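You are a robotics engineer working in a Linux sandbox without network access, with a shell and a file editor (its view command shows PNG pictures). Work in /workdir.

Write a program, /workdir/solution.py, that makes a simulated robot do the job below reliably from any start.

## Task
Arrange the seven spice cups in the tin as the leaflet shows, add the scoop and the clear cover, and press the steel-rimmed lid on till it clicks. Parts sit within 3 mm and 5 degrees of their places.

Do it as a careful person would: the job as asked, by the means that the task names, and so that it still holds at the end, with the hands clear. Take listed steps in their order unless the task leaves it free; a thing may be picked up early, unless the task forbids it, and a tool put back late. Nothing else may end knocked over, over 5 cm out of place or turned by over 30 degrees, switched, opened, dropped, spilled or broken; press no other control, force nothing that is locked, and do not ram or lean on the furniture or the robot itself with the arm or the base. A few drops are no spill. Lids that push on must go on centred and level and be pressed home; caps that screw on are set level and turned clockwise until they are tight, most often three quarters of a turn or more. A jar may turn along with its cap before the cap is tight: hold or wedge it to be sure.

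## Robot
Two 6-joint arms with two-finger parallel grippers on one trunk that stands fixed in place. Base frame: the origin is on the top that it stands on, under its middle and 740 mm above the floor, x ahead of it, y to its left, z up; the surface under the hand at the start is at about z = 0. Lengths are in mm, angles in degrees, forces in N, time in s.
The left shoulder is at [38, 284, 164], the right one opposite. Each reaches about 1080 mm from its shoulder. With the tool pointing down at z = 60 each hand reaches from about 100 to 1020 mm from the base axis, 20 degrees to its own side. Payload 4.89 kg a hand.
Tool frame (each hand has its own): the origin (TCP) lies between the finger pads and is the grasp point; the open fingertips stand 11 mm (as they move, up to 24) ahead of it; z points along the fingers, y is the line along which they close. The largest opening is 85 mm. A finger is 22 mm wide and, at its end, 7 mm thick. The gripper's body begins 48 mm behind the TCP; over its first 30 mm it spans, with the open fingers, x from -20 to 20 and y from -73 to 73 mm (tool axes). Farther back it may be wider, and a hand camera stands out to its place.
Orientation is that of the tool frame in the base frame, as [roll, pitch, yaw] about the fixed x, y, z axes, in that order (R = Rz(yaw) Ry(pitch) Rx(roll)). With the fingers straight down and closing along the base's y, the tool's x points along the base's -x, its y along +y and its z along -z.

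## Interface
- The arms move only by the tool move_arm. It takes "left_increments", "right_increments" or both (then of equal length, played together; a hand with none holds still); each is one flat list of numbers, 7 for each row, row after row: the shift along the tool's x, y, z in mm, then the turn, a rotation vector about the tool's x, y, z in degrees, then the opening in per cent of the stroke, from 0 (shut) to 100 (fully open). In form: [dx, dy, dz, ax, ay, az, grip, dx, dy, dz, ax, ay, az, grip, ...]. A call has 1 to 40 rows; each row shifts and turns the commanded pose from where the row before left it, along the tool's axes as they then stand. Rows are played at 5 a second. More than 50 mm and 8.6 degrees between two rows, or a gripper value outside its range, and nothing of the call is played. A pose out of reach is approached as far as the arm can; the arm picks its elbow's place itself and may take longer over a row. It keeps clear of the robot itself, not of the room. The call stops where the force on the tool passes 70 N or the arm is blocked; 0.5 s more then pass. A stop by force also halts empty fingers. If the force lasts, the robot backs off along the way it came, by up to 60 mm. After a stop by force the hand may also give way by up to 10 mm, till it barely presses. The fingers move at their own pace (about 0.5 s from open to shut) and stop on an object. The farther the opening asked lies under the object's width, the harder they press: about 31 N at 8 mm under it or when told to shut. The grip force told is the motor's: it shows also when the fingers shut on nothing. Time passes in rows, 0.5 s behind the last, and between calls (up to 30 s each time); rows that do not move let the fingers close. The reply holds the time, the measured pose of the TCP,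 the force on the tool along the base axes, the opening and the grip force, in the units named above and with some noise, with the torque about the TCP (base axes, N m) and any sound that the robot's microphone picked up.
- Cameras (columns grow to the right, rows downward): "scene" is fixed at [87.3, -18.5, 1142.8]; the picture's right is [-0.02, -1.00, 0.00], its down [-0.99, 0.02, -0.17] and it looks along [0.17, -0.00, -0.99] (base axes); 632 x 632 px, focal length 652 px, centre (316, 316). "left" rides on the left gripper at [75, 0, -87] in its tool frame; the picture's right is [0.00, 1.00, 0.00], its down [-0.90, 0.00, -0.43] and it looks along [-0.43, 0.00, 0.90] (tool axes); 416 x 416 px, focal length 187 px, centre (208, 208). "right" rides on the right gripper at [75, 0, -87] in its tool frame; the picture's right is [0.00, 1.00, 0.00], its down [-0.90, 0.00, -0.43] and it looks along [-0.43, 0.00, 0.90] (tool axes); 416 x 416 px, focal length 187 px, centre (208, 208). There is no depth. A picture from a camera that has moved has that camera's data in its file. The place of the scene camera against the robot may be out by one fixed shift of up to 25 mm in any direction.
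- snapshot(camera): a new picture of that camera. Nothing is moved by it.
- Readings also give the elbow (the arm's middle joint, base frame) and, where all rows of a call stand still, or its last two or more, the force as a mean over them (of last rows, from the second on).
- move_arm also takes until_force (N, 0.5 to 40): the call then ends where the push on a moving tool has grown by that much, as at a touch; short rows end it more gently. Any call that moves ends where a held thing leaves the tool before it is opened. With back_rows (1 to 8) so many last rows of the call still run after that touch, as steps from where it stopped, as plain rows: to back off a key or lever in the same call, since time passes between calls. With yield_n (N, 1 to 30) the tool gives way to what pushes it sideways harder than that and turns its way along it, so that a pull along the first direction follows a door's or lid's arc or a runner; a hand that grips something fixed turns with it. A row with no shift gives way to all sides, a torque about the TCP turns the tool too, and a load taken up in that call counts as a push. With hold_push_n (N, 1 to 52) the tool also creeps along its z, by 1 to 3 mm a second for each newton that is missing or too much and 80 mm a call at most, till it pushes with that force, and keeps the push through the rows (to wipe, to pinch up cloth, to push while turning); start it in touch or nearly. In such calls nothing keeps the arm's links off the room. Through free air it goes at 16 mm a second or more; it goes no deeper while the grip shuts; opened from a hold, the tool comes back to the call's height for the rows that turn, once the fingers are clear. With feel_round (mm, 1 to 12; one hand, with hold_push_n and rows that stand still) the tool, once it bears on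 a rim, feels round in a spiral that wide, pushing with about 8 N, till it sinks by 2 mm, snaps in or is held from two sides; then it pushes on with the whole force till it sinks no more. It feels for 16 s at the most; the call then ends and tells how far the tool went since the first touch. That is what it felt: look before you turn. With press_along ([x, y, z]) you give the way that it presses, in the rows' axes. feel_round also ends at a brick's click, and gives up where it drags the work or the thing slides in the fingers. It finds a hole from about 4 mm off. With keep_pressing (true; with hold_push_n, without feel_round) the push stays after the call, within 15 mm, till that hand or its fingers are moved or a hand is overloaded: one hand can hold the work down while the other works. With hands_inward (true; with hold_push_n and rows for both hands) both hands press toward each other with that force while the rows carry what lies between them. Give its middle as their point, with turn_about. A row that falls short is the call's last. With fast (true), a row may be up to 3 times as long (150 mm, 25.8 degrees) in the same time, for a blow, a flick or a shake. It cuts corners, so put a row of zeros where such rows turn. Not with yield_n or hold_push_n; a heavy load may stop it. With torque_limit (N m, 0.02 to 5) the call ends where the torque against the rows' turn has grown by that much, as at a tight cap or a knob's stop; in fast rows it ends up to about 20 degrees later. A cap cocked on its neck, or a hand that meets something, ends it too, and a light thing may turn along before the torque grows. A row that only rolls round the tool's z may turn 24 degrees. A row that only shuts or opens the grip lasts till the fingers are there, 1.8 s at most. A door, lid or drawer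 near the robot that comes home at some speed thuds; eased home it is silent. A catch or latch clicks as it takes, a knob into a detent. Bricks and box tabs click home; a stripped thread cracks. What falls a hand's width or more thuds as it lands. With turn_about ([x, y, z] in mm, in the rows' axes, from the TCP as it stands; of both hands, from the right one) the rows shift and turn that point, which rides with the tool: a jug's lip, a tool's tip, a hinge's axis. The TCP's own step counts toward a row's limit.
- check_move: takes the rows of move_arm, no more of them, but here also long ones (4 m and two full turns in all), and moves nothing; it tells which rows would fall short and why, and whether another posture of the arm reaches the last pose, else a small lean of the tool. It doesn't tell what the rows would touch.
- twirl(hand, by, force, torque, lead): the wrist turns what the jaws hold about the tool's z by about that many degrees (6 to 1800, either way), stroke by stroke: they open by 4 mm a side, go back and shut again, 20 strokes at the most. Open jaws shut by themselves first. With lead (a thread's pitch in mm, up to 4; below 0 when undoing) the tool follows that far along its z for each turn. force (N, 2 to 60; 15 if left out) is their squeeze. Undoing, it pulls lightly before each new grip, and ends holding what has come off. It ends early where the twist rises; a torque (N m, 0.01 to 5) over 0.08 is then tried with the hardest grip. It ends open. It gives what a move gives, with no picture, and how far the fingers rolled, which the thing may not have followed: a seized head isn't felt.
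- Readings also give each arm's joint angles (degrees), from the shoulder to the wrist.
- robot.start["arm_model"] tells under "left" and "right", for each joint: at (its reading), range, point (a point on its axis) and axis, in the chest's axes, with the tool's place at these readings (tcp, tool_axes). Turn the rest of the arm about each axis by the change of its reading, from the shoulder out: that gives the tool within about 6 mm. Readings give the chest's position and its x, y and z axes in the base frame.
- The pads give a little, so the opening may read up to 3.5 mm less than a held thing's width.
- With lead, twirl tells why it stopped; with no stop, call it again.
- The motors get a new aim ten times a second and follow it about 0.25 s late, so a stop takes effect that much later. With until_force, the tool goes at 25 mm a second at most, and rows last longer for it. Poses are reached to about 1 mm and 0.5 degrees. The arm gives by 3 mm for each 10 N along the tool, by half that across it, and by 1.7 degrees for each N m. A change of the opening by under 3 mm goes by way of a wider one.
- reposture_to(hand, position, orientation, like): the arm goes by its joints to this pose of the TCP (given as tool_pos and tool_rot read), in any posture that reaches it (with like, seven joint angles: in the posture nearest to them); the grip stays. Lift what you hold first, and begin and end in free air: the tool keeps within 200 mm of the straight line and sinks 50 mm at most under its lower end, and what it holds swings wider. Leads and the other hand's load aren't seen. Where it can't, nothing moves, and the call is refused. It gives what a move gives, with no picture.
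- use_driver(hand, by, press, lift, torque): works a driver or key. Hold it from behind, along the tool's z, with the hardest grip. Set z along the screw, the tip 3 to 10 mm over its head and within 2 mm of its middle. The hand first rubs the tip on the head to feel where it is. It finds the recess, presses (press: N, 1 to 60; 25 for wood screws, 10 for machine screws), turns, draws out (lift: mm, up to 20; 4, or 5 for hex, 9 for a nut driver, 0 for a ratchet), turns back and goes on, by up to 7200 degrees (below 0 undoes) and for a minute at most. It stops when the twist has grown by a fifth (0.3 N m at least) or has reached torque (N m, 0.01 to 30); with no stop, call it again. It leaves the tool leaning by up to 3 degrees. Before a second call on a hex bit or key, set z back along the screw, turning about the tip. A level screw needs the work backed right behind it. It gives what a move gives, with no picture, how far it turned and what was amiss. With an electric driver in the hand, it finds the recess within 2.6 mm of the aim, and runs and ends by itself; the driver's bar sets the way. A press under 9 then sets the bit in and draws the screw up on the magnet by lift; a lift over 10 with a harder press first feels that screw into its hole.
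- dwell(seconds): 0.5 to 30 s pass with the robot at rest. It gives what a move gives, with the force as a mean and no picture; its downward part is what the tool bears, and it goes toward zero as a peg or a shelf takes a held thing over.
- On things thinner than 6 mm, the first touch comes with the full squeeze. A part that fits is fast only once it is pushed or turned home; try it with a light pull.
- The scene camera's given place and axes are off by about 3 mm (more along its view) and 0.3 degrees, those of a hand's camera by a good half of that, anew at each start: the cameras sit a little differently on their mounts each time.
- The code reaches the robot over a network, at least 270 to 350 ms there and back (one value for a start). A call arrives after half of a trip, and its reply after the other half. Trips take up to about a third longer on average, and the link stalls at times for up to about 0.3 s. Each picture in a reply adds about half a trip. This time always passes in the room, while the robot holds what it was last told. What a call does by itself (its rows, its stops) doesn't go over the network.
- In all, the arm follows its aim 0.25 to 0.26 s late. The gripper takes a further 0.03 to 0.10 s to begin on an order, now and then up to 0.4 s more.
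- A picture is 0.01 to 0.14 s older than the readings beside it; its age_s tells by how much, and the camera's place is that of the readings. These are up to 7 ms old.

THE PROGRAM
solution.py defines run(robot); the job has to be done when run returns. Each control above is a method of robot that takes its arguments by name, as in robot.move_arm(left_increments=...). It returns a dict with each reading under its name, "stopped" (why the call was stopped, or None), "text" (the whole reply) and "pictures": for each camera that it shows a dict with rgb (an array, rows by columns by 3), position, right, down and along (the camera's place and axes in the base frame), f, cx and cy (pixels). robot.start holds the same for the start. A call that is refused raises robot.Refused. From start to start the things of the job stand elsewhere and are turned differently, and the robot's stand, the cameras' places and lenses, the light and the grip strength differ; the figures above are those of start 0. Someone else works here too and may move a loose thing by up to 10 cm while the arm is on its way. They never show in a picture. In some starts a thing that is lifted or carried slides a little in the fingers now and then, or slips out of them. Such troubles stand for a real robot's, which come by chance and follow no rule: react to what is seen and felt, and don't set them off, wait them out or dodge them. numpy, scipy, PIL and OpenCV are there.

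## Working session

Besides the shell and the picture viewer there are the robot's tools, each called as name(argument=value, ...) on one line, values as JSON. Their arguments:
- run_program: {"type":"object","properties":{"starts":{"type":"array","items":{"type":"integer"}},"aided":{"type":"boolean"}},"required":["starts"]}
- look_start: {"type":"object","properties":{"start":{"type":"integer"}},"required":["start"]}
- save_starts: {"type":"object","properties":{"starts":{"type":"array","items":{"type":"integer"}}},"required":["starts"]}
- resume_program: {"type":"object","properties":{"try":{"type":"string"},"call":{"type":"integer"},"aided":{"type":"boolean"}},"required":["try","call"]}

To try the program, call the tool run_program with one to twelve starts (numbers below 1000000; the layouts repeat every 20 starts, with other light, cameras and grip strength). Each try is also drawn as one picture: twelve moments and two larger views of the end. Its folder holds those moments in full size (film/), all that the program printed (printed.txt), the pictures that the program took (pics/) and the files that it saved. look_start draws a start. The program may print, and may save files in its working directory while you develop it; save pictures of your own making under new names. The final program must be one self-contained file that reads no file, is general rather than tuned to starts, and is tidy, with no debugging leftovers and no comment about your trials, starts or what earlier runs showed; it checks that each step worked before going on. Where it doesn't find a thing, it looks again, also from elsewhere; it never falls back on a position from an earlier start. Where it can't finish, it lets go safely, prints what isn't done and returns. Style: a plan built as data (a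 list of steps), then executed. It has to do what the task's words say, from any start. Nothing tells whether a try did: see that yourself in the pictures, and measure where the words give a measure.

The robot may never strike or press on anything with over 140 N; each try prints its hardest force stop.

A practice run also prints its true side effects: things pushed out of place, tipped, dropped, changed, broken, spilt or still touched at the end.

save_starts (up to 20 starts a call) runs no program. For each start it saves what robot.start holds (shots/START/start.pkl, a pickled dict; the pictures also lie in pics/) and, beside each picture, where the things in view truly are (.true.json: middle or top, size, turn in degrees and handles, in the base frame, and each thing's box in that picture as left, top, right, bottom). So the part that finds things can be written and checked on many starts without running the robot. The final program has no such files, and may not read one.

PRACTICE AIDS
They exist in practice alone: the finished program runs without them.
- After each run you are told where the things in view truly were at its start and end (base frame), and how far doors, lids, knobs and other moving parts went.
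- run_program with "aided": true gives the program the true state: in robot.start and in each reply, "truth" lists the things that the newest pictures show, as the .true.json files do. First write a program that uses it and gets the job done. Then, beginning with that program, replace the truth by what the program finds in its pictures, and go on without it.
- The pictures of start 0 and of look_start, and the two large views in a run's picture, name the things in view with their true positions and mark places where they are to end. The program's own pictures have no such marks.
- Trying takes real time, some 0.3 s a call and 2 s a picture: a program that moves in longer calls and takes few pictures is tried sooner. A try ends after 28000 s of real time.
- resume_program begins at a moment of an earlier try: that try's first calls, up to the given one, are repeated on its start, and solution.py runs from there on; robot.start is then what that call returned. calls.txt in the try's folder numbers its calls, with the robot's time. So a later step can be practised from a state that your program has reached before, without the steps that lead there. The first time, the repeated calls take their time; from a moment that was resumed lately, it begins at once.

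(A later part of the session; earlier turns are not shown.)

View /workdir/dev/leaf.png

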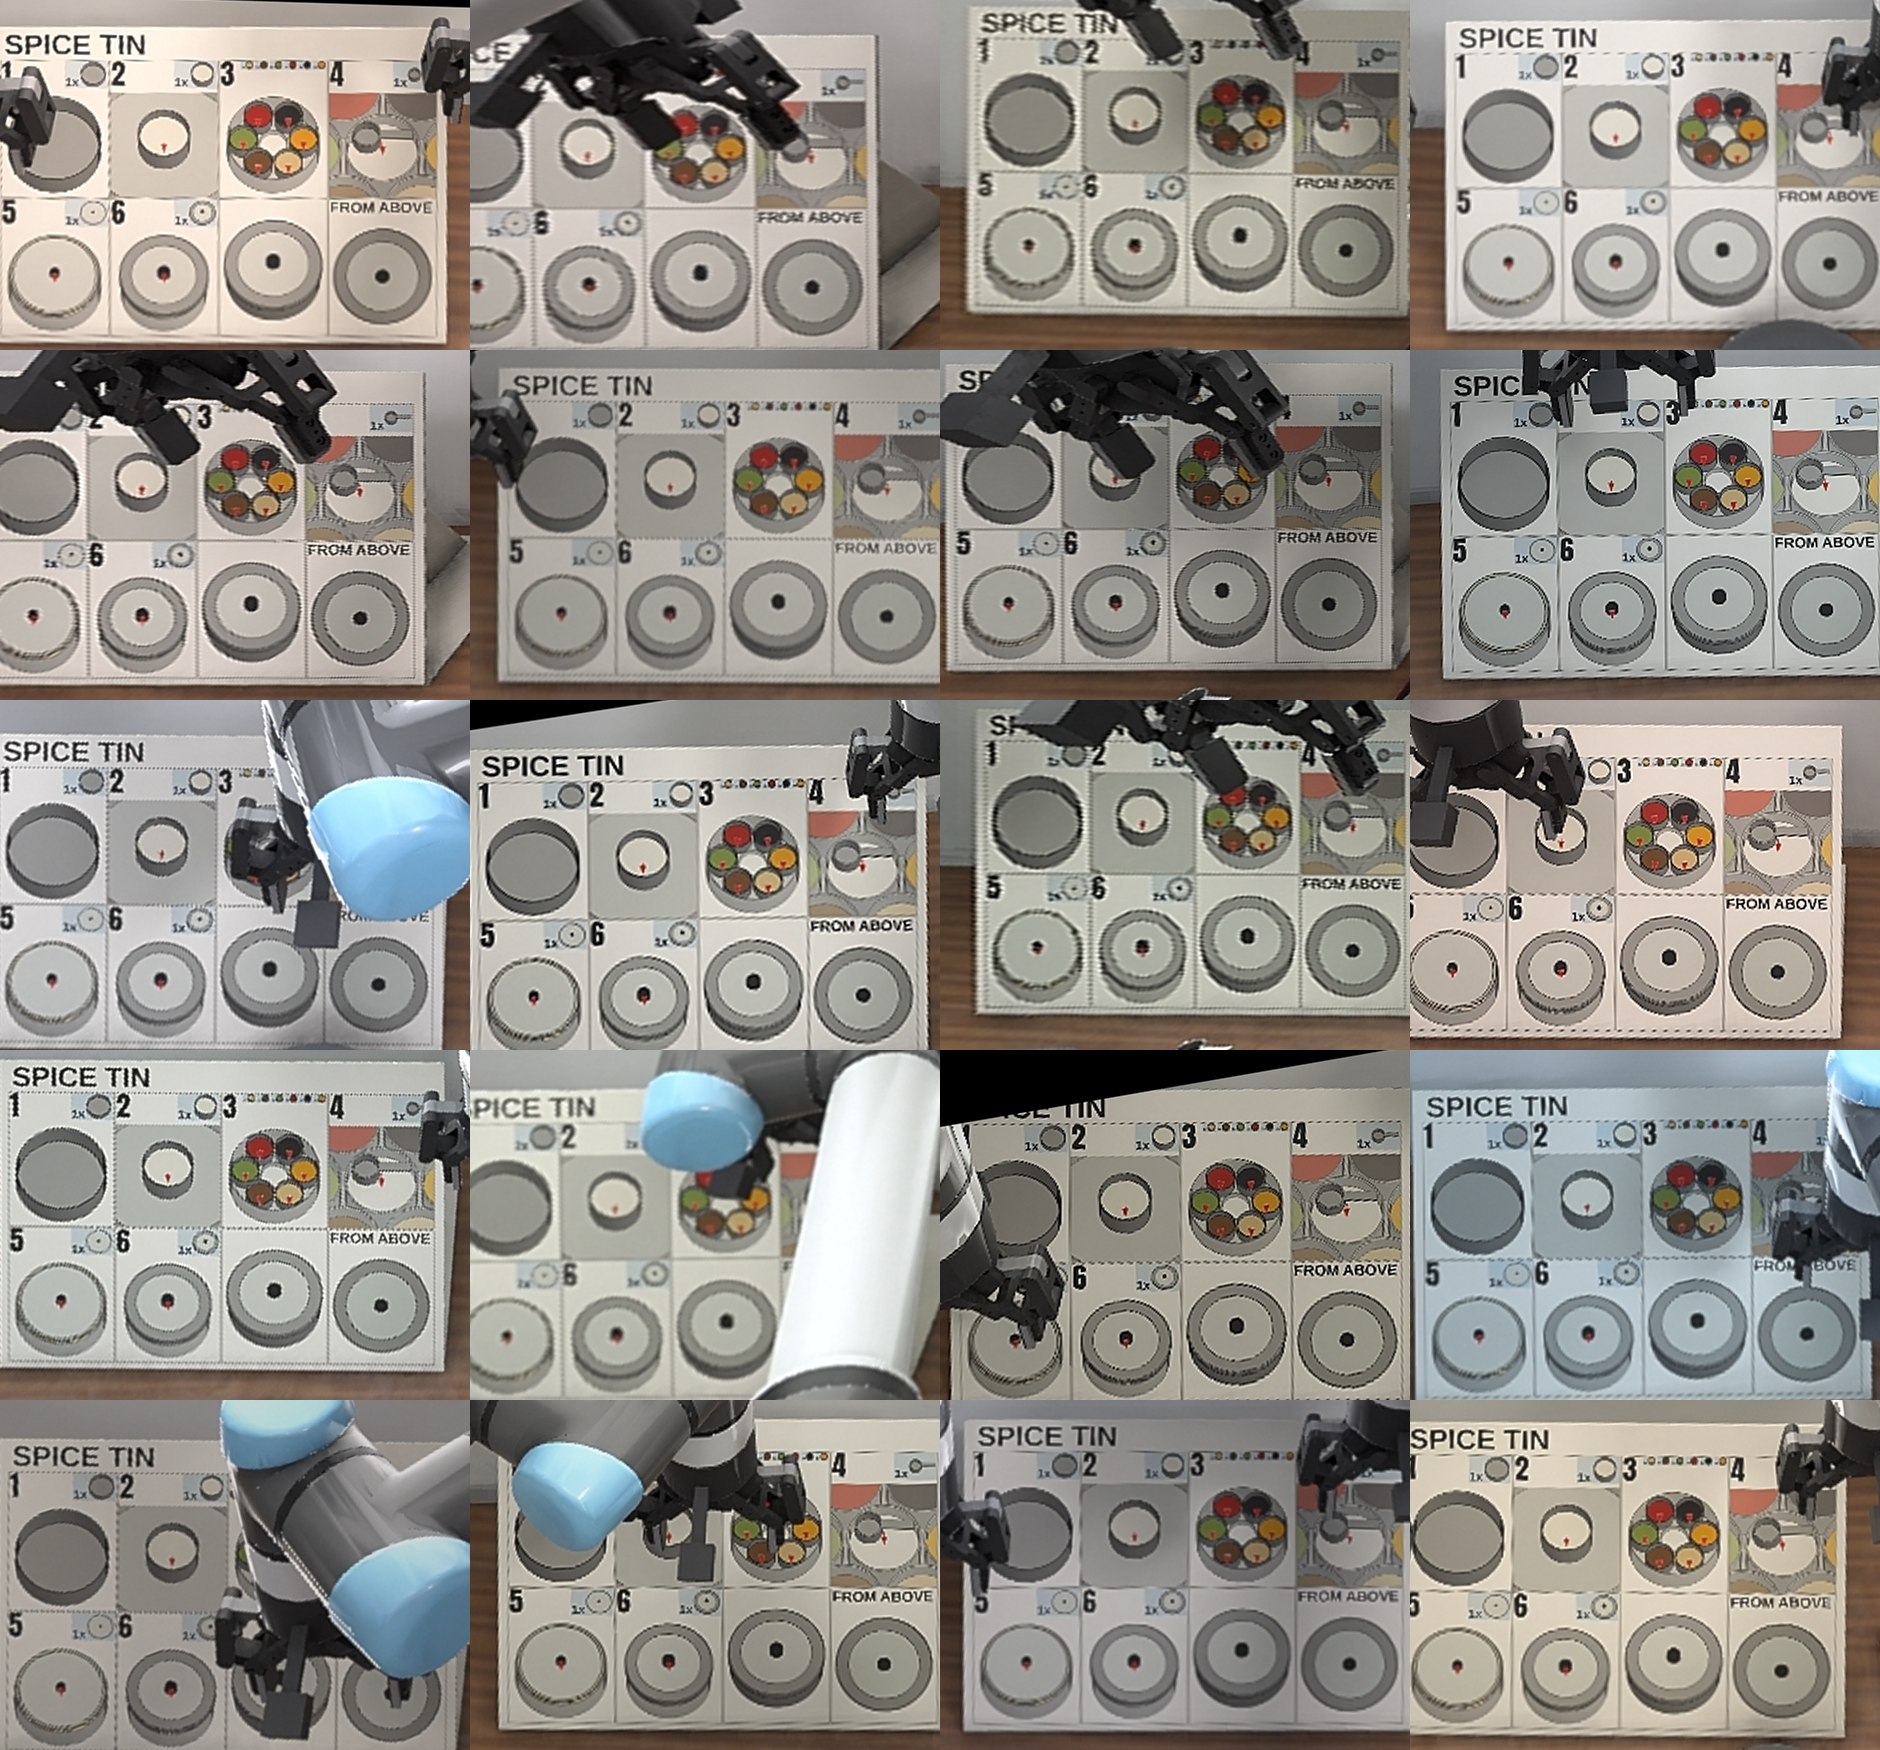

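```bash
cd /workdir; cat > dev/lib.py <<'E'
import numpy as np, pickle
from scipy.spatial.transform import Rotation as Rot
def down(yaw=0., pitch=0., roll=0.):
    return (Rot.from_euler('z',yaw,degrees=True)*Rot.from_euler('y',pitch,degrees=True)*Rot.from_euler('x',roll,degrees=True)*Rot.from_euler('xyz',[180,0,180],degrees=True)).as_matrix()
class H:
    def __init__(s,robot):
        s.r=robot; s.last=robot.start; s.grip={h:min(100,s.last[h+'_width']/.85) for h in('left','right')}; s.pics=[]
        s.truth={t['name']:t for t in robot.start.get('truth',[])} if isinstance(robot.start.get('truth'),list) else robot.start.get('truth')
    def pose(s,h):
        return np.array(s.last[h+'_tool_pos']),Rot.from_euler('xyz',s.last[h+'_tool_rot'],degrees=True).as_matrix()
    def rows(s,h,p,R=None,grip=None,step=45,hold=0):
        p0,R0=s.pose(h); R=R0 if R is None else R; p=p0 if p is None else np.array(p,float)
        if grip is not None: s.grip[h]=grip
        rv=Rot.from_matrix(R0.T@R).as_rotvec(degrees=True)
        n=int(max(1,np.ceil(np.linalg.norm(p-p0)/step),np.ceil(np.linalg.norm(rv)/8)))
        out=[];Rc=R0
        for i in range(n):
            out+=list(Rc.T@(p-p0)/n)+list(rv/n)+[s.grip[h]]
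            Rc=Rc@Rot.from_rotvec(rv/n,degrees=True).as_matrix()
        out+=([0]*6+[s.grip[h]])*hold
        return [float(x) for x in out]
    def go(s,h,p,R=None,grip=None,step=45,hold=0,**k):
        r=s.r.move_arm(**{h+'_increments':s.rows(h,p,R,grip,step,hold)},**k); s.last=r
        print(h,'go',None if p is None else np.round(p,1),'->',r[h+'_tool_pos'],r[h+'_tool_rot'],'w',r[h+'_width'],r[h+'_grip_force'],'F',r[h+'_ft_force'],r[h+'_ft_torque'],r['stopped'],r['clock'],list(r.get('pictures',{})))
        return r
    def snap(s,c,tag=''):
        r=s.r.snapshot(camera=c); p=dict(r['pictures'][c]); p['tag']=tag; p['cam']=c; p['read']={k:v for k,v in s.last.items() if k not in('pictures','text')}; s.pics.append(p); return r
    def save(s): pickle.dump(s.pics,open('pics.pkl','wb'))
E
cat > dev/probe1.py <<'E'
def run(robot):
    h=H(robot)
    print(robot.start.keys()); print(str(robot.start.get('truth'))[:300])
    r=h.go('left',[330,300,330],down(0))
    print(r['text']); print(r.keys())
    r=h.go('right',[400,-60,300],down(0,-30))
    r=h.snap('right','leaf'); print(r['text']); print(r.keys())
    h.go('right',[545,-20,245],down(0,-25)); h.snap('right','leaf3')
    h.go('right',[545,-110,245],down(0,-25)); h.snap('right','leaf4')
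    h.go('right',[335,-88,200],down(0)); h.snap('right','tin')
    h.go('right',[335,-88,110],down(0)); h.snap('right','tin')
    h.go('right',[289,-355,110],down(0)); h.snap('right','cover')
    h.go('right',[289,-355,50],down(0)); h.snap('right','cover')
    h.go('right',[497,-367,110],down(0)); h.snap('right','lid')
    h.go('right',[497,-367,70],down(0)); h.snap('right','lid')
    h.go('right',[400,-367,300],down(0))
    h.go('left',[343,169,200],down(0)); h.snap('left','cups')
    h.go('left',[343,169,80],down(0)); h.snap('left','cups')
    h.go('left',[449,76,80],down(0)); h.snap('left','cups')
    h.go('left',[250,150,150],down(0)); 
    h.go('left',[168,290,100],down(0)); h.snap('left','scoop')
    h.go('left',[168,290,40],down(0)); h.snap('left','scoop')
    h.snap('scene')
    h.save()
E
cat dev/lib.py dev/probe1.py > solution.py
```

```text
(no output)
```

run_program(starts=[0], aided=true)

```text
start 0: the program ran to its end; ended at 36 s after 32 calls; force stops 0; side effects: none; picture: runs/003_start0/film.png
truly, at the start (base frame, mm): round spice tin middle [335.0, -88.0, 36.0], turned -3.0 degrees; salt cup middle [449.0, 76.0, 25.0], turned 90.0 degrees; turmeric cup middle [153.0, 104.0, 21.0], turned 135.0 degrees; mustard seed cup middle [449.0, 254.0, 25.0], turned 90.0 degrees; chilli cup middle [271.0, 76.0, 25.0], turned 90.0 degrees; fennel cup middle [343.0, 169.0, 25.0], turned 38.0 degrees; cumin cup middle [449.0, 165.0, 25.0], turned 90.0 degrees; sesame cup middle [360.0, 254.0, 25.0], turned 90.0 degrees; spice scoop middle [168.0, 290.0, 8.0], turned -73.0 degrees; clear inner cover middle [289.0, -355.0, 15.0], turned 87.0 degrees; steel-rimmed lid middle [497.0, -367.0, 23.0], turned 87.0 degrees; spice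 tin leaflet middle [635.0, 33.0, 133.0], turned -89.0 degrees; square blue tray middle [360.0, 165.0, 7.0], turned -90.0 degrees; long maroon tray middle [397.0, -361.0, 7.0], turned -93.0 degrees; yellow dishcloth middle [490.0, 456.0, 18.0]
truly, at the end (base frame, mm): round spice tin middle [335.0, -88.0, 36.0], turned -3.0 degrees; salt cup middle [449.0, 76.0, 25.0], turned 90.0 degrees; turmeric cup middle [153.0, 104.0, 21.0], turned 135.0 degrees; mustard seed cup middle [449.0, 254.0, 25.0], turned 90.0 degrees; chilli cup middle [271.0, 76.0, 25.0], turned 90.0 degrees; fennel cup middle [343.0, 169.0, 25.0], turned 38.0 degrees; cumin cup middle [449.0, 165.0, 25.0], turned 90.0 degrees; sesame cup middle [360.0, 254.0, 25.0], turned 90.0 degrees; spice scoop middle [168.0, 290.0, 8.0], turned -73.0 degrees; clear inner cover middle [289.0, -355.0, 15.0], turned 87.0 degrees; steel-rimmed lid middle [497.0, -367.0, 23.0], turned 87.0 degrees; square blue tray middle [360.0, 165.0, 7.0], turned -90.0 degrees; red checked cloth middle [302.0, 470.0, 24.0]; long maroon tray middle [397.0, -361.0, 7.0], turned -93.0 degrees; yellow dishcloth middle [490.0, 456.0, 18.0]; teal t-shirt middle [369.0, -668.0, 32.0]
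dth', 'left_grip_force', 'left_joint angles', 'left_elbow', 'right_tool_pos', 'right_tool_rot', 'right_ft_force', 'right_ft_torque', 'right_width', 'right_grip_force', 'right_joint angles', 'right_elbow', "left joints allow a turn about the tool's z of", 'chest position', 'chest axes', 'truth', 'pictures'])
right go [400 -60 300] -> [401.6, -61.6, 300.0] [-179.8, 30.0, 180.0] w 85.1 0.1 F [0.4, 0.3, 0.6] [0.0, 0.0, -0.02] None 4.1 []
taken
dict_keys(['stopped', 'text', 'taken', 'truth', 'pictures'])
right go [545 -20 245] -> [543.1, -17.9, 244.5] [179.8, 24.8, -180.0] w 85.1 0.1 F [0.0, 0.0, 0.4] [-0.01, 0.0, -0.01] None 6.3 []
right go [ 545 -110  245] -> [546.2, -110.2, 245.7] [179.8, 25.2, -179.8] w 85.1 0.1 F [-0.2, 0.3, 1.1] [-0.02, 0.0, 0.0] None 8.2 []
right go [335 -88 200] -> [333.3, -88.2, 200.2] [-179.8, 0.3, 179.7] w 85.1 0.1 F [0.0, 0.2, 0.4] [0.01, 0.0, 0.0] None 10.6 []
right go [335 -88 110] -> [334.9, -89.8, 109.4] [179.9, -0.3, -179.8] w 85.1 0.0 F [0.0, 0.1, -0.1] [0.03, 0.01, -0.01] None 12.5 []
right go [ 289 -355  110] -> [289.1, -354.2, 112.8] [179.8, 0.1, 179.9] w 85.1 0.1 F [1.4, -0.3, -0.5] [0.01, 0.0, -0.02] None 15.1 []
right go [ 289 -355   50] -> [287.4, -354.2, 49.4] [-179.8, -0.1, 179.9] w 85.1 0.1 F [0.1, 0.3, -0.5] [0.0, 0.03, -0.01] None 16.9 []
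right go [ 497 -367  110] -> [499.4, -365.7, 108.4] [-179.8, -0.3, 179.9] w 85.1 0.1 F [0.3, 0.0, 1.1] [0.03, 0.01, 0.02] None 19.3 []
right go [ 497 -367   70] -> [496.8, -367.9, 71.6] [179.6, 0.3, 179.9] w 85.1 0.1 F [0.7, -0.1, 0.1] [0.0, -0.01, 0.03] None 20.8 []
right go [ 400 -367  300] -> [399.0, -368.3, 297.0] [-179.8, 0.1, -179.6] w 85.1 0.1 F [0.3, 0.5, -1.0] [0.01, 0.03, -0.01] None 23.5 []
left go [343 169 200] -> [340.9, 169.3, 199.4] [179.7, -0.1, -180.0] w 85.4 0.1 F [0.3, -0.1, -0.2] [0.02, 0.02, -0.05] None 25.4 []
left go [343 169  80] -> [345.0, 169.8, 82.2] [-179.7, 0.1, 180.0] w 85.4 0.2 F [-0.8, 0.2, 0.1] [-0.01, 0.01, -0.01] None 27.4 []
left go [449  76  80] -> [446.8, 76.2, 76.5] [179.9, -0.1, -180.0] w 85.4 0.0 F [-0.7, 0.1, 0.3] [-0.03, 0.0, 0.04] None 29.5 []
left go [250 150 150] -> [250.0, 150.0, 151.4] [-179.7, 0.3, 180.0] w 85.4 0.2 F [-0.3, -0.1, -1.2] [-0.03, -0.03, 0.04] None 31.9 []
left go [168 290 100] -> [191.2, 249.1, 113.8] [-179.6, 0.2, -180.0] w 85.4 0.1 F [0.1, -0.5, -0.2] [-0.01, 0.01, -0.04] None 33.3 []
left go [168 290  40] -> [191.2, 249.8, 113.1] [-179.9, 0.0, 180.0] w 85.4 0.1 F [-0.5, -0.3, 0.4] [-0.01, 0.02, -0.01] None 34.8 []
```

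```bash
cd /workdir; ls runs/003_start0 runs/003_start0/pics; head -c 3000 runs/003_start0/printed.txt; cat runs/003_start0/calls.txt | cut -c1-200 | head -8; tail -5 runs/003_start0/calls.txt | cut -c1-400
```

```text
runs/003_start0:
calls.txt
film
film.png
pics
pics.pkl
printed.txt
solution.py

runs/003_start0/pics:
000_left.json
000_left.png
000_right.json
000_right.png
000_scene.json
000_scene.png
003_right.json
003_right.png
006_right.json
006_right.png
008_right.json
008_right.png
010_right.json
010_right.png
013_right.json
013_right.png
015_right.json
015_right.png
017_right.json
017_right.png
020_right.json
020_right.png
022_right.json
022_right.png
026_left.json
026_left.png
028_left.json
028_left.png
030_left.json
030_left.png
034_left.json
034_left.png
036_left.json
036_left.png
037_scene.json
037_scene.png
dict_keys(['stopped', 'text', 'clock', 'left_tool_pos', 'left_tool_rot', 'left_ft_force', 'left_ft_torque', 'left_width', 'left_grip_force', 'left_joint angles', 'left_elbow', 'right_tool_pos', 'right_tool_rot', 'right_ft_force', 'right_ft_torque', 'right_width', 'right_grip_force', 'right_joint angles', 'right_elbow', 'chest position', 'chest axes', 'truth', 'pictures', 'arm_model'])
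[{'name': 'round spice tin', 'centre': [335.0, -88.0, 36.0], 'size': [185.0, 185.0, 72.0], 'yaw': -3.0, 'tilt': 0, 'foot_top_z': [0.0, 72.0]}, {'name': 'salt cup', 'centre': [449.0, 76.0, 25.0], 'size': [58.0, 58.0, 42.0], 'yaw': 90.0, 'tilt': 0, 'foot_top_z': [4.0, 46.0]}, {'name': 'turmeric cup', 
left go [330 300 330] -> [331.1, 298.8, 330.5] [-179.9, 0.1, 180.0] w 85.4 0.0 F [0.3, -0.4, 0.1] [0.01, 0.0, -0.02] None 1.9 []
clock: 1.9
left_tool_pos: [331.1, 298.8, 330.5]
left_tool_rot: [-179.9, 0.1, 180.0]
left_ft_force: [0.3, -0.4, 0.1]
left_ft_torque: [0.01, 0.0, -0.02]
left_width: 85.4
left_grip_force: 0.0
left_joint angles: [-2.8, -31.9, 0.0, 114.9, 83.1, 89.9, -2.8]
left_elbow: [-165.0, 402.6, 526.4]
right_tool_pos: [568.5, -206.4, 348.4]
right_tool_rot: [180.0, 0.0, -180.0]
right_ft_force: [0.0, 0.0, 0.4]
right_ft_torque: [0.02, -0.03, -0.03]
right_width: 85.1
right_grip_force: 0.1
right_joint angles: [8.7, 5.8, 0.0, 83.7, 89.5, 90.0, 8.7]
right_elbow: [101.7, -406.6, 586.5]
left joints allow a turn about the tool's z of: [170.0, -170.0]
chest position: [-0.0, 0.0, 164.1]
chest axes: [[1.0, 0.0002, 0.0], [-0.0002, 1.0, 0.0], [0.0, 0.0, 1.0]]
dict_keys(['stopped', 'text', 'clock', 'left_tool_pos', 'left_tool_rot', 'left_ft_force', 'left_ft_torque', 'left_width', 'left_grip_force', 'left_joint angles', 'left_elbow', 'right_tool_pos', 'right_tool_rot', 'right_ft_force', 'right_ft_torque', 'right_width', 'right_grip_force', 'right_joint angles', 'right_elbow', "left joints allow a turn about the tool's z of", 'chest position', 'chest axes', 'truth', 'pictures'])
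right go [400 -60 300] -> [401.6, -61.6, 300.0] [-179.8, 30.0, 180.0] w 85.1 0.1 F [0.4, 0.3, 0.6] [0.0, 0.0, -0.02] None 4.1 []
taken
dict_keys(['stopped', 'text', 'taken', 'truth', 'pictures'])
right go [545 -20 245] -> [543.1, -17.9, 244.5] [179.8, 24.8, -180.0] w 85.1 0.1 F [0.0, 0.0, 0.4] [-0.01, 0.0, -0.01] None 6.3 []
right go [ 545 -110  245] -> [546.2, -110.2, 245.7] [179.8, 25.2, -179.8] w 85.1 0.1 F [-0.2, 0.3, 1.1] [-0.02, 0.0, 0.0] None 8.2 []
right go [335 -88 200] -> [333.3, -88.2, 200.2] [-179.8, 0.3, 179.7] w 85.1 0.1 F [0.0, 0.2, 0.4] [0.01, 0.0, 0.0] None 10.6 []
right go [335 -88 110] -> [334.9, -89.8, 109.4] [179.9, -0.3, -179.8] w 85.1 0.0 F [0.0, 0.1, -0.1] [0.03, 0.01, -0.01] None 12.5 []
right go [ 289 -355  110] -> [289.1, -354.2, 112.8] [179.8, 0.1, 179.9] w 85.1 0.1 F [1.4, -0.3, -0.5] [0.01, 0.0, -0.02] None 15.1 []
right go [ 289 -355   50] -> [287.4, -354.2, 49.4] [-179.8, -0.1, 179.9] w 85.1 0.1 F [0.1, 0.3, -0.5] [0.0, 0.03, -0.01] None 16.9 []
right go [ 497 -367  110] -1 1.9 s move_arm
2 4.1 s move_arm
3 4.4 s snapshot
4 6.3 s move_arm
5 6.6 s snapshot
6 8.2 s move_arm
7 8.5 s snapshot
8 10.6 s move_arm
28 33.3 s move_arm
29 33.6 s snapshot
30 34.8 s move_arm
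31 35.2 s snapshot
32 35.6 s snapshot
```

View /workdir/runs/003_start0/film.png

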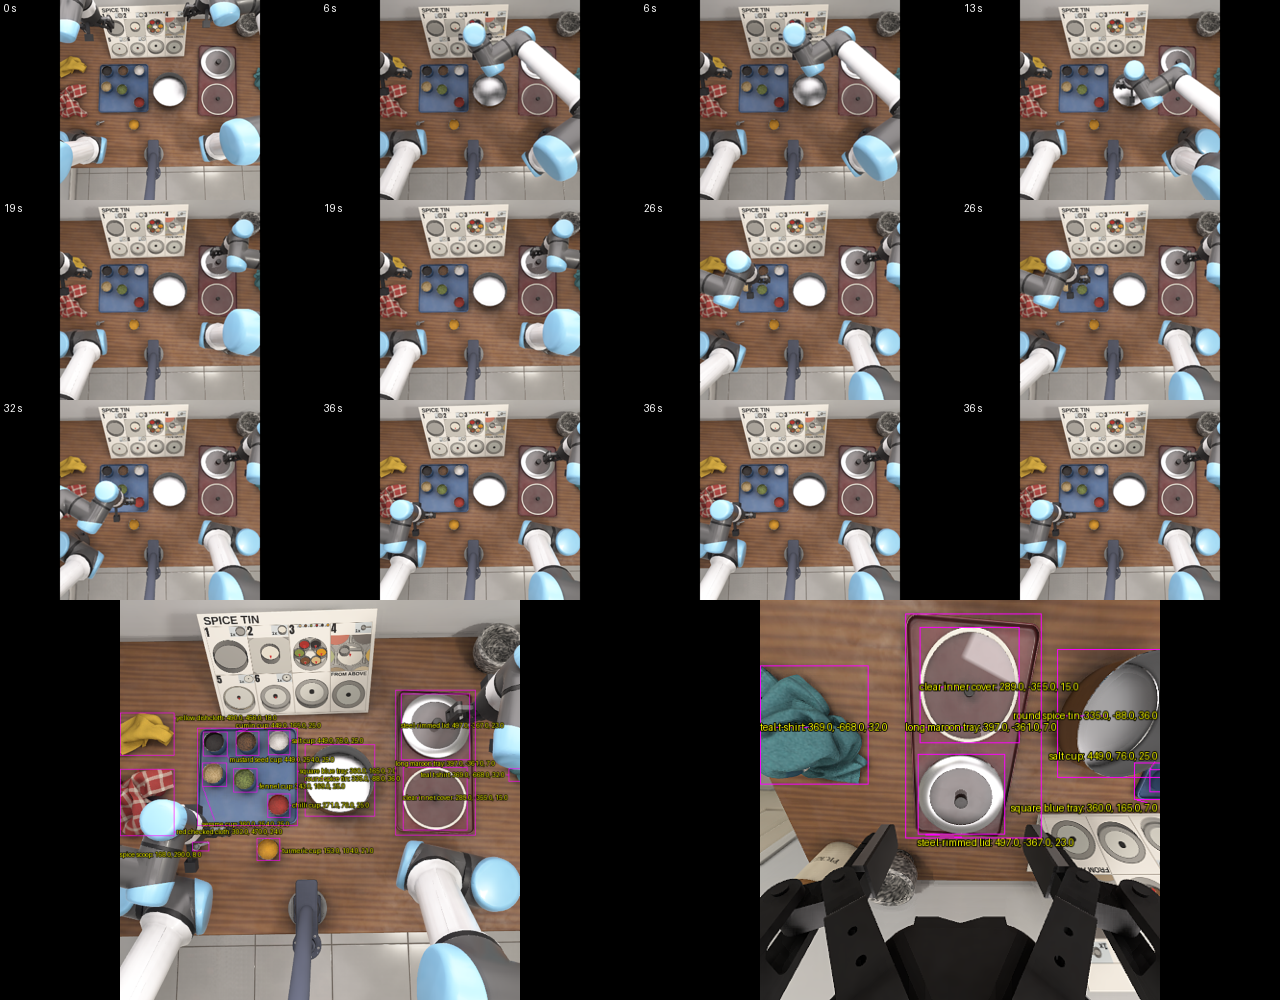

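```bash
cd /workdir; cat > dev/mont.py <<'E'
import sys,pickle,numpy as np,cv2
def mont(ims,cols,out,scale=1):
    ims=[cv2.resize(i,None,fx=scale,fy=scale,interpolation=cv2.INTER_CUBIC) for i in ims]
    h=max(i.shape[0] for i in ims); w=max(i.shape[1] for i in ims)
    ims=[cv2.copyMakeBorder(i,0,h-i.shape[0],0,w-i.shape[1],cv2.BORDER_CONSTANT) for i in ims]
    while len(ims)%cols: ims.append(np.zeros_like(ims[0]))
    cv2.imwrite(out,np.vstack([np.hstack(ims[k:k+cols]) for k in range(0,len(ims),cols)])[...,::-1])
if __name__=='__main__':
    P=pickle.load(open(sys.argv[1]+'/pics.pkl','rb')); idx=eval(sys.argv[2]); 
    mont([P[i]['rgb'] for i in idx],int(sys.argv[3]),'dev/m.png',float(sys.argv[4]))
E
python3 - <<'E'
import pickle,sys,numpy as np
sys.path.insert(0,'/workdir/dev')
from mont import mont
P=pickle.load(open('/workdir/runs/003_start0/pics.pkl','rb'))
mont([P[i]['rgb'][::-1,::-1].copy() for i in (1,2)],2,'/workdir/dev/m.png',2.2)
mont([P[i]['rgb'][:330] for i in range(3,12)],3,'/workdir/dev/m2.png',1.4)
E
```

```text
(no output)
```

View /workdir/dev/m.png

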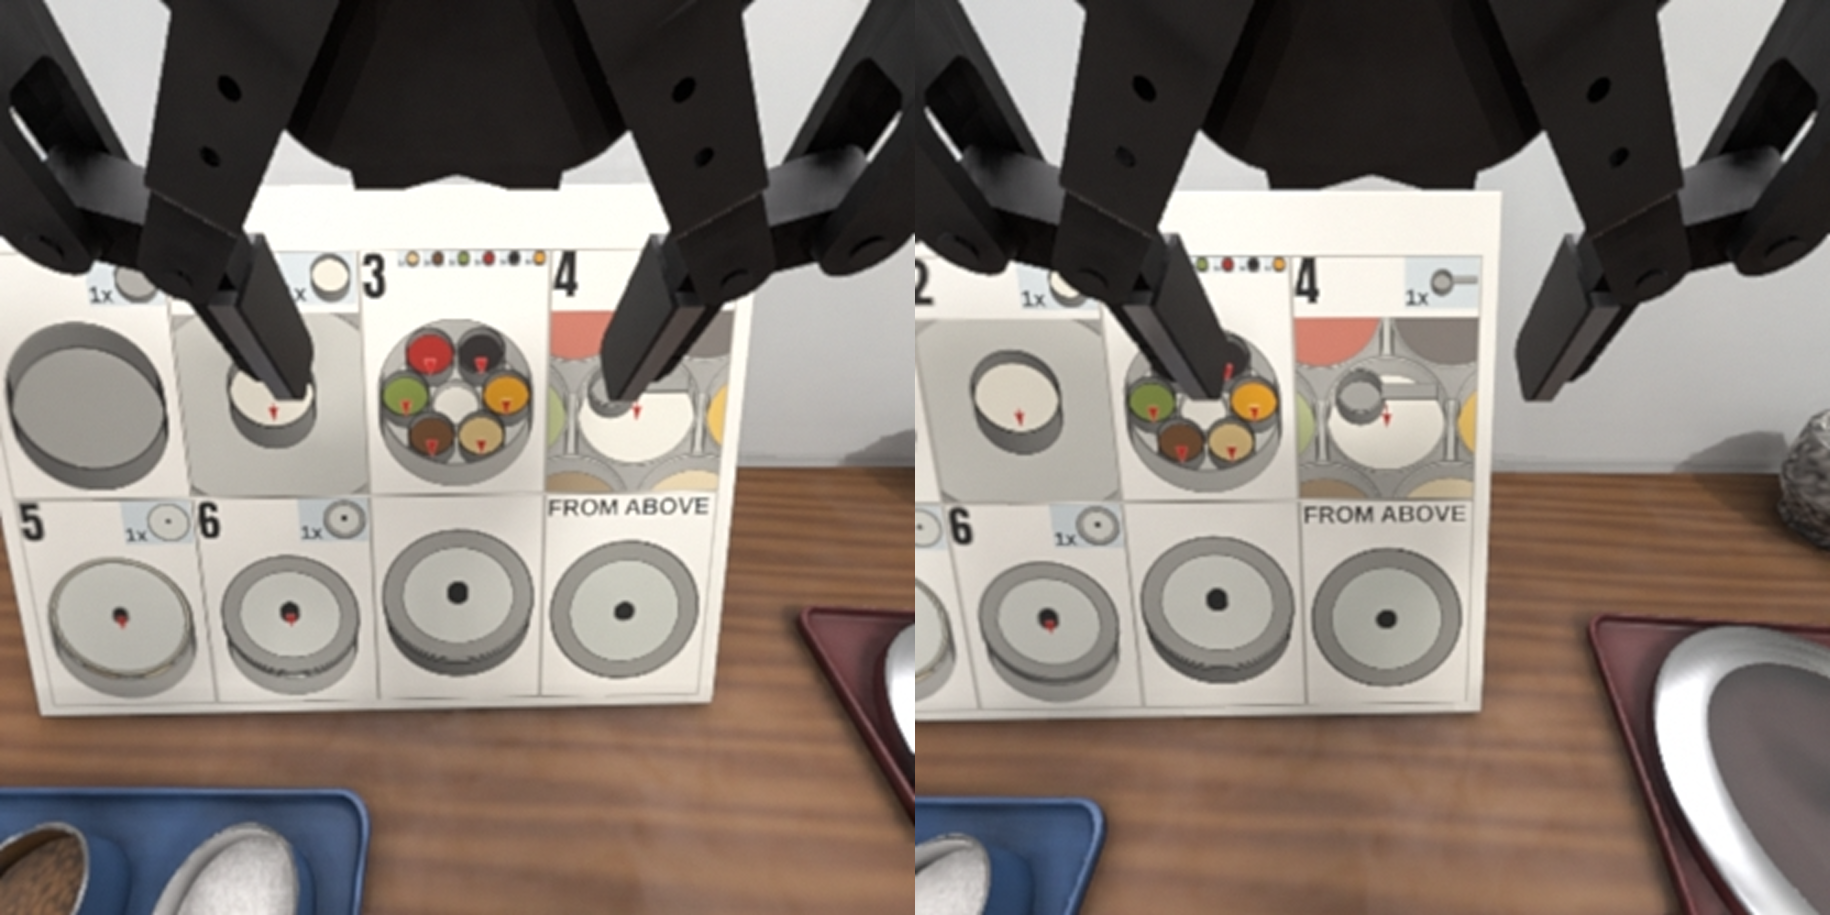

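View /workdir/dev/m2.png

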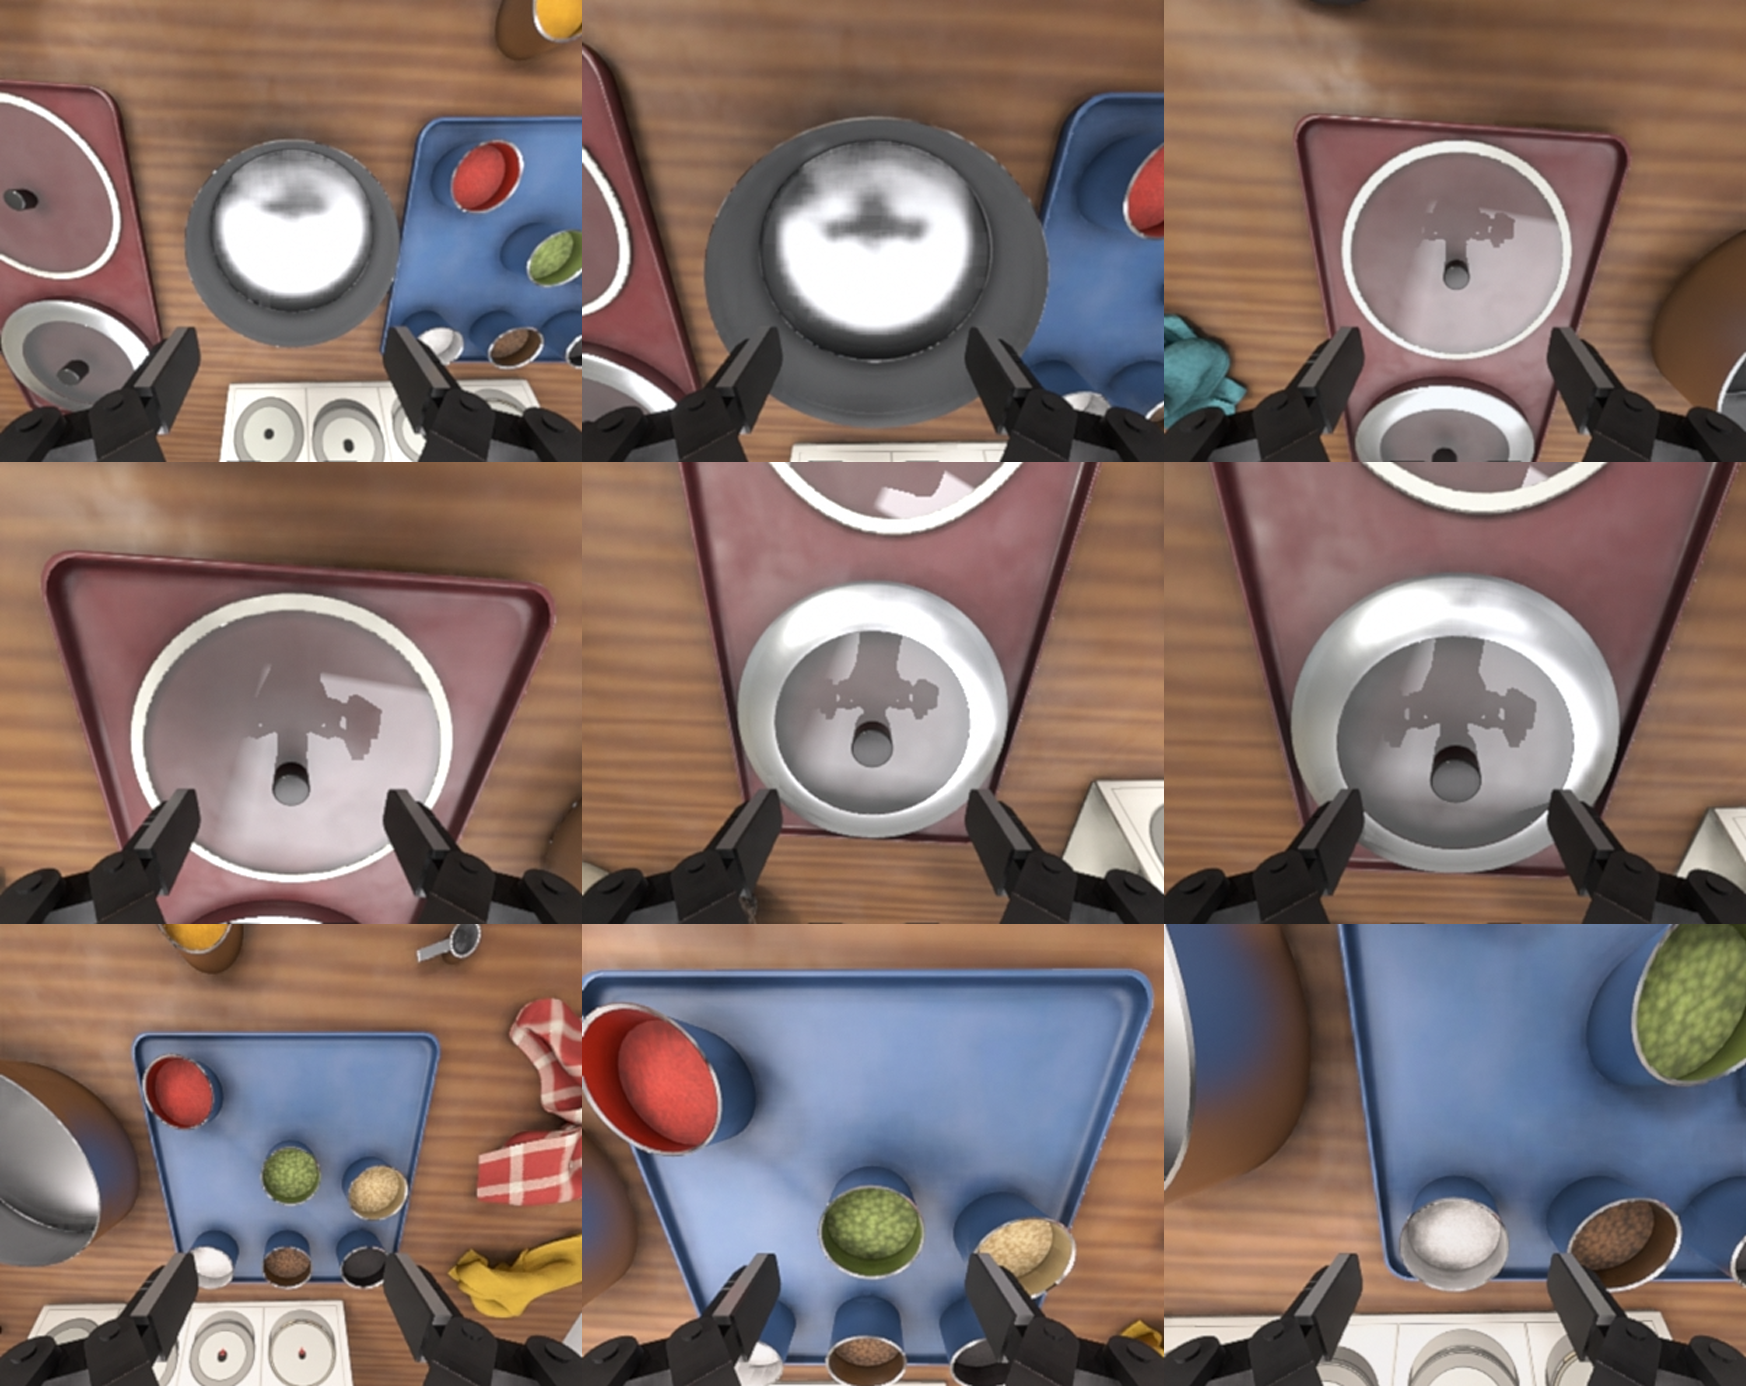

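```bash
cd /workdir; cat > dev/lib.py <<'E'
import numpy as np, pickle
from scipy.spatial.transform import Rotation as Rot
np.set_printoptions(suppress=True,precision=2,linewidth=200)
def down(yaw=0., pitch=0., roll=0.):
    return (Rot.from_euler('z',yaw,degrees=True)*Rot.from_euler('y',pitch,degrees=True)*Rot.from_euler('x',roll,degrees=True)*Rot.from_euler('xyz',[180,0,180],degrees=True)).as_matrix()
class H:
    def __init__(s,robot):
        s.r=robot; s.last=robot.start; s.grip={h:min(100,s.last[h+'_width']/.85) for h in('left','right')}; s.pics=[]
        s.truth={t['name']:t for t in robot.start.get('truth',[])}
        s.cmd={h:s.pose(h) for h in('left','right')}
    def pose(s,h):
        return np.array(s.last[h+'_tool_pos']),Rot.from_euler('xyz',s.last[h+'_tool_rot'],degrees=True).as_matrix()
    def rows(s,h,p,R=None,grip=None,step=45,hold=0):
        p0,R0=s.cmd[h]; R=R0 if R is None else R; p=p0 if p is None else np.array(p,float)
        if grip is not None: s.grip[h]=grip
        rv=Rot.from_matrix(R0.T@R).as_rotvec(degrees=True)
        n=int(max(1,np.ceil(np.linalg.norm(p-p0)/step),np.ceil(np.linalg.norm(rv)/8)))
        out=[];Rc=R0
        for i in range(n):
            out+=list(Rc.T@(p-p0)/n)+list(rv/n)+[s.grip[h]]
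            Rc=Rc@Rot.from_rotvec(rv/n,degrees=True).as_matrix()
        out+=([0]*6+[s.grip[h]])*hold
        return [float(x) for x in out],(p,R)
    def go(s,h,p,R=None,grip=None,step=45,hold=0,**k):
        rows,c=s.rows(h,p,R,grip,step,hold)
        r=s.r.move_arm(**{h+'_increments':rows},**k); s.last=r; s.cmd[h]=c
        m=s.pose(h)
        print(h[0],np.round(c[0],1),'err',m[0]-c[0],Rot.from_matrix(m[1]@c[1].T).as_rotvec(degrees=True),'w',r[h+'_width'],r[h+'_grip_force'],'F',r[h+'_ft_force'],r[h+'_ft_torque'],r['stopped'],r['clock'])
        extra=[k for k in r if k not in s.r.start and 'joints allow' not in k]
        if extra: print('   EXTRA',{k:r[k] for k in extra})
        if r['stopped'] or np.linalg.norm(m[0]-c[0])>8: s.cmd[h]=m; print('   at',m[0])
        return r
    def snap(s,c,tag='',show=()):
        r=s.r.snapshot(camera=c); p=dict(r['pictures'][c]); p['tag']=tag; p['cam']=c; p['read']={k:v for k,v in s.last.items() if k not in('pictures','text')}; p['truth']=r.get('truth'); s.pics.append(p)
        for t in r.get('truth',[]):
            s.truth[t['name']]=t
            if any(k in t['name'] for k in show): print('   T',t['name'],t['centre'],t.get('yaw'),t.get('tilt'),t.get('foot_top_z'))
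        s.save()
        return r
    def save(s): pickle.dump(s.pics,open('pics.pkl','wb'))
E
cat > dev/probe2.py <<'E'
def run(robot):
    h=H(robot)
    h.go('left',[400,450,330],down(0))
    h.go('right',[400,-60,300],down(0))
    for i in range(3): h.go('right',None)
    for i in range(3): h.go('right',None,hold=4)
    for d in (0.3,0.3,1,1,-1,2,2,5,5,10,10,-30):
        h.go('right',h.cmd['right'][0]+[d,0,0])
    for d in (2,2,10,10,30):
        h.go('right',h.cmd['right'][0]+[0,0,-d],step=3)
    # leaflet close up: its plane passes (620,33,133)
    h.go('right',[560,-122,250],down(0,-25))
    h.go('right',[600,-122,235],down(0,-25),until_force=3,step=5); h.snap('right','leaf4')
    h.go('right',[560,-20,250],down(0,-25))
    h.go('right',[598,-20,235],down(0,-25),until_force=3,step=5); h.snap('right','leaf3')
    h.go('right',[335,-88,200],down(0))
    for yaw in (0,90,150,60,-60,-120):
        h.go('right',[335,-88,130],down(yaw)); h.snap('right','tin')
    h.go('right',[335,-88,130],down(0),grip=0)
    h.go('right',[335,-88,45]); h.snap('right','tin')
    h.go('right',[335,-88,10],until_force=4,step=2)
    h.go('right',[335,-88,150])
    h.go('right',[343,169,150]); h.go('right',[343,169,80]); h.snap('right','fennel')
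    h.go('right',[343,169,40],until_force=3,step=2); h.snap('right','fennel',show=['fennel'])
    h.go('right',[343,169,120],grip=0)
    h.go('right',[200,230,120],down(90),grip=100); h.go('right',[168,290,100]); h.snap('right','scoop')
    h.go('right',[168,290,40]); h.snap('right','scoop')
    h.go('right',[168,290,40],down(17)); h.snap('right','scoop')
    h.snap('scene')
E
cat dev/lib.py dev/probe2.py > solution.py
```

```text
(no output)
```

run_program(starts=[0], aided=true)

```text
start 0: the program ran to its end; ended at 92 s after 63 calls; force stops 0; side effects: none; picture: runs/004_start0/film.png
truly, at the start (base frame, mm): round spice tin middle [335.0, -88.0, 36.0], turned -3.0 degrees; salt cup middle [449.0, 76.0, 25.0], turned 90.0 degrees; turmeric cup middle [153.0, 104.0, 21.0], turned 135.0 degrees; mustard seed cup middle [449.0, 254.0, 25.0], turned 90.0 degrees; chilli cup middle [271.0, 76.0, 25.0], turned 90.0 degrees; fennel cup middle [343.0, 169.0, 25.0], turned 38.0 degrees; cumin cup middle [449.0, 165.0, 25.0], turned 90.0 degrees; sesame cup middle [360.0, 254.0, 25.0], turned 90.0 degrees; spice scoop middle [168.0, 290.0, 8.0], turned -73.0 degrees; clear inner cover middle [289.0, -355.0, 15.0], turned 87.0 degrees; steel-rimmed lid middle [497.0, -367.0, 23.0], turned 87.0 degrees; spice tin leaflet middle [635.0, 33.0, 133.0], turned -89.0 degrees; square blue tray middle [360.0, 165.0, 7.0], turned -90.0 degrees; long maroon tray middle [397.0, -361.0, 7.0], turned -93.0 degrees; yellow dishcloth middle [490.0, 456.0, 18.0]
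truly, at the end (base frame, mm): round spice tin middle [335.0, -88.0, 36.0], turned -3.0 degrees; salt cup middle [449.0, 76.0, 25.0], turned 90.0 degrees; turmeric cup middle [153.0, 104.0, 21.0], turned 135.0 degrees; mustard seed cup middle [449.0, 254.0, 25.0], turned 90.0 degrees; chilli cup middle [271.0, 76.0, 25.0], turned 90.0 degrees; fennel cup middle [343.0, 169.0, 25.0], turned 38.0 degrees; cumin cup middle [449.0, 165.0, 25.0], turned 90.0 degrees; sesame cup middle [360.0, 254.0, 25.0], turned 90.0 degrees; spice scoop middle [168.0, 290.0, 8.0], turned -73.0 degrees; clear inner cover middle [289.0, -355.0, 15.0], turned 87.0 degrees; steel-rimmed lid middle [497.0, -367.0, 23.0], turned 87.0 degrees; square blue tray middle [360.0, 165.0, 7.0], turned -90.0 degrees; red checked cloth middle [302.0, 470.0, 24.0]; yellow dishcloth middle [490.0, 456.0, 18.0]; spice tin leaflet middle [635.0, 33.0, 133.0], turned -89.0 degrees
150.] err [-2.6 -1.4  2.1] [ 0.1 -0.2  0. ] w 0.2 22.5 F [-0.6, 0.6, 0.3] [0.01, -0.01, 0.0] None 74.7
r [343. 169. 150.] err [-0.8  1.8 -1.3] [-0.2  0.   0. ] w 0.2 22.4 F [0.4, -0.4, -1.0] [0.0, 0.03, 0.01] None 76.8
r [343. 169.  80.] err [ 0.5 -0.3 -1. ] [0. 0. 0.] w 0.2 21.7 F [0.5, -0.5, 0.5] [0.02, 0.02, 0.0] None 78.1
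r [343. 169.  40.] err [-1.1 -0.1 11.8] [0. 0. 0.] w 0.2 21.7 F [0.2, -0.9, 1.9] [0.0, -0.03, 0.05] stopped in row 16 (right hand): the force on the tool changed by as much as was asked; the commanded pose now lies on the row's line, as far along as the tool got 82.6
   EXTRA {'stopped in row 16 (right hand)': "the force on the tool changed by as much as was asked; the commanded pose now lies on the row's line, as far along as the tool got"}
   at [341.9 168.9  51.8]
   T fennel cup [343.0, 169.0, 25.0] 38.0 0 [4.0, 46.0]
r [343. 169. 120.] err [ 1.  -0.4  0.8] [ 0.1 -0.1 -0. ] w 0.2 23.0 F [-0.1, -0.4, 0.5] [0.01, -0.02, 0.03] None 84.4
r [200. 230. 120.] err [ 59.5 -27.   -0.1] [ -0.    -0.32 -37.5 ] w 85.0 0.0 F [-0.5, 0.8, 0.0] [0.01, 0.02, 0.02] stopped in row 9 (left hand): the arm was blocked (arm near the other arm); the commanded pose is now the measured one 86.9
   EXTRA {'right hand out of reach, approached as far as the arm can': 'row 9 (row 9: the arm would meet the other arm; short by 5.0 mm and 3.0 degrees)', 'stops so far': 1, 'stopped in row 9 (left hand)': 'the arm was blocked (arm near the other arm); the commanded pose is now the measured one'}
   at [259.5 203.  119.9]
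r [168. 290. 100.] err [ 86.8 -82.1  19.1] [ 0.  -0.  -0.1] w 85.0 0.0 F [-0.4, 0.7, -0.2] [0.01, 0.01, -0.01] None 87.9
   EXTRA {'right hand out of reach, approached as far as the arm can': 'row 1 (row 1: the arm would meet the other arm; short by 38.0 mm and 0.0 degrees)', 'stops so far': 1}
   at [254.8 207.9 119.1]
r [168. 290.  40.] err [ 86.9 -82.1  79.1] [0. 0. 0.] w 85.0 0.2 F [0.1, 0.3, 0.3] [-0.05, -0.02, 0.0] None 89.5
   EXTRA {'right hand out of reach, approached as far as the arm can': 'row 1 (row 1: the arm would meet the other arm; short by 35.0 mm and 0.0 degrees)', 'stops so far': 1}
   at [254.9 207.9 119.1]
r [168. 290.  40.] err [ 86.9 -82.1  79.1] [-0.19 -0.26 35.4 ] w 85.0 0.0 F [-0.2, 0.2, -0.2] [-0.02, -0.02, -0.02] None 91.1
   EXTRA {'right hand out of reach, approached as far as the arm can': 'row 1 (row 1: the arm would meet the other arm; short by 29.0 mm and 7.0 degrees)', 'stops so far': 1}
   at [254.9 207.9 119.1]
```

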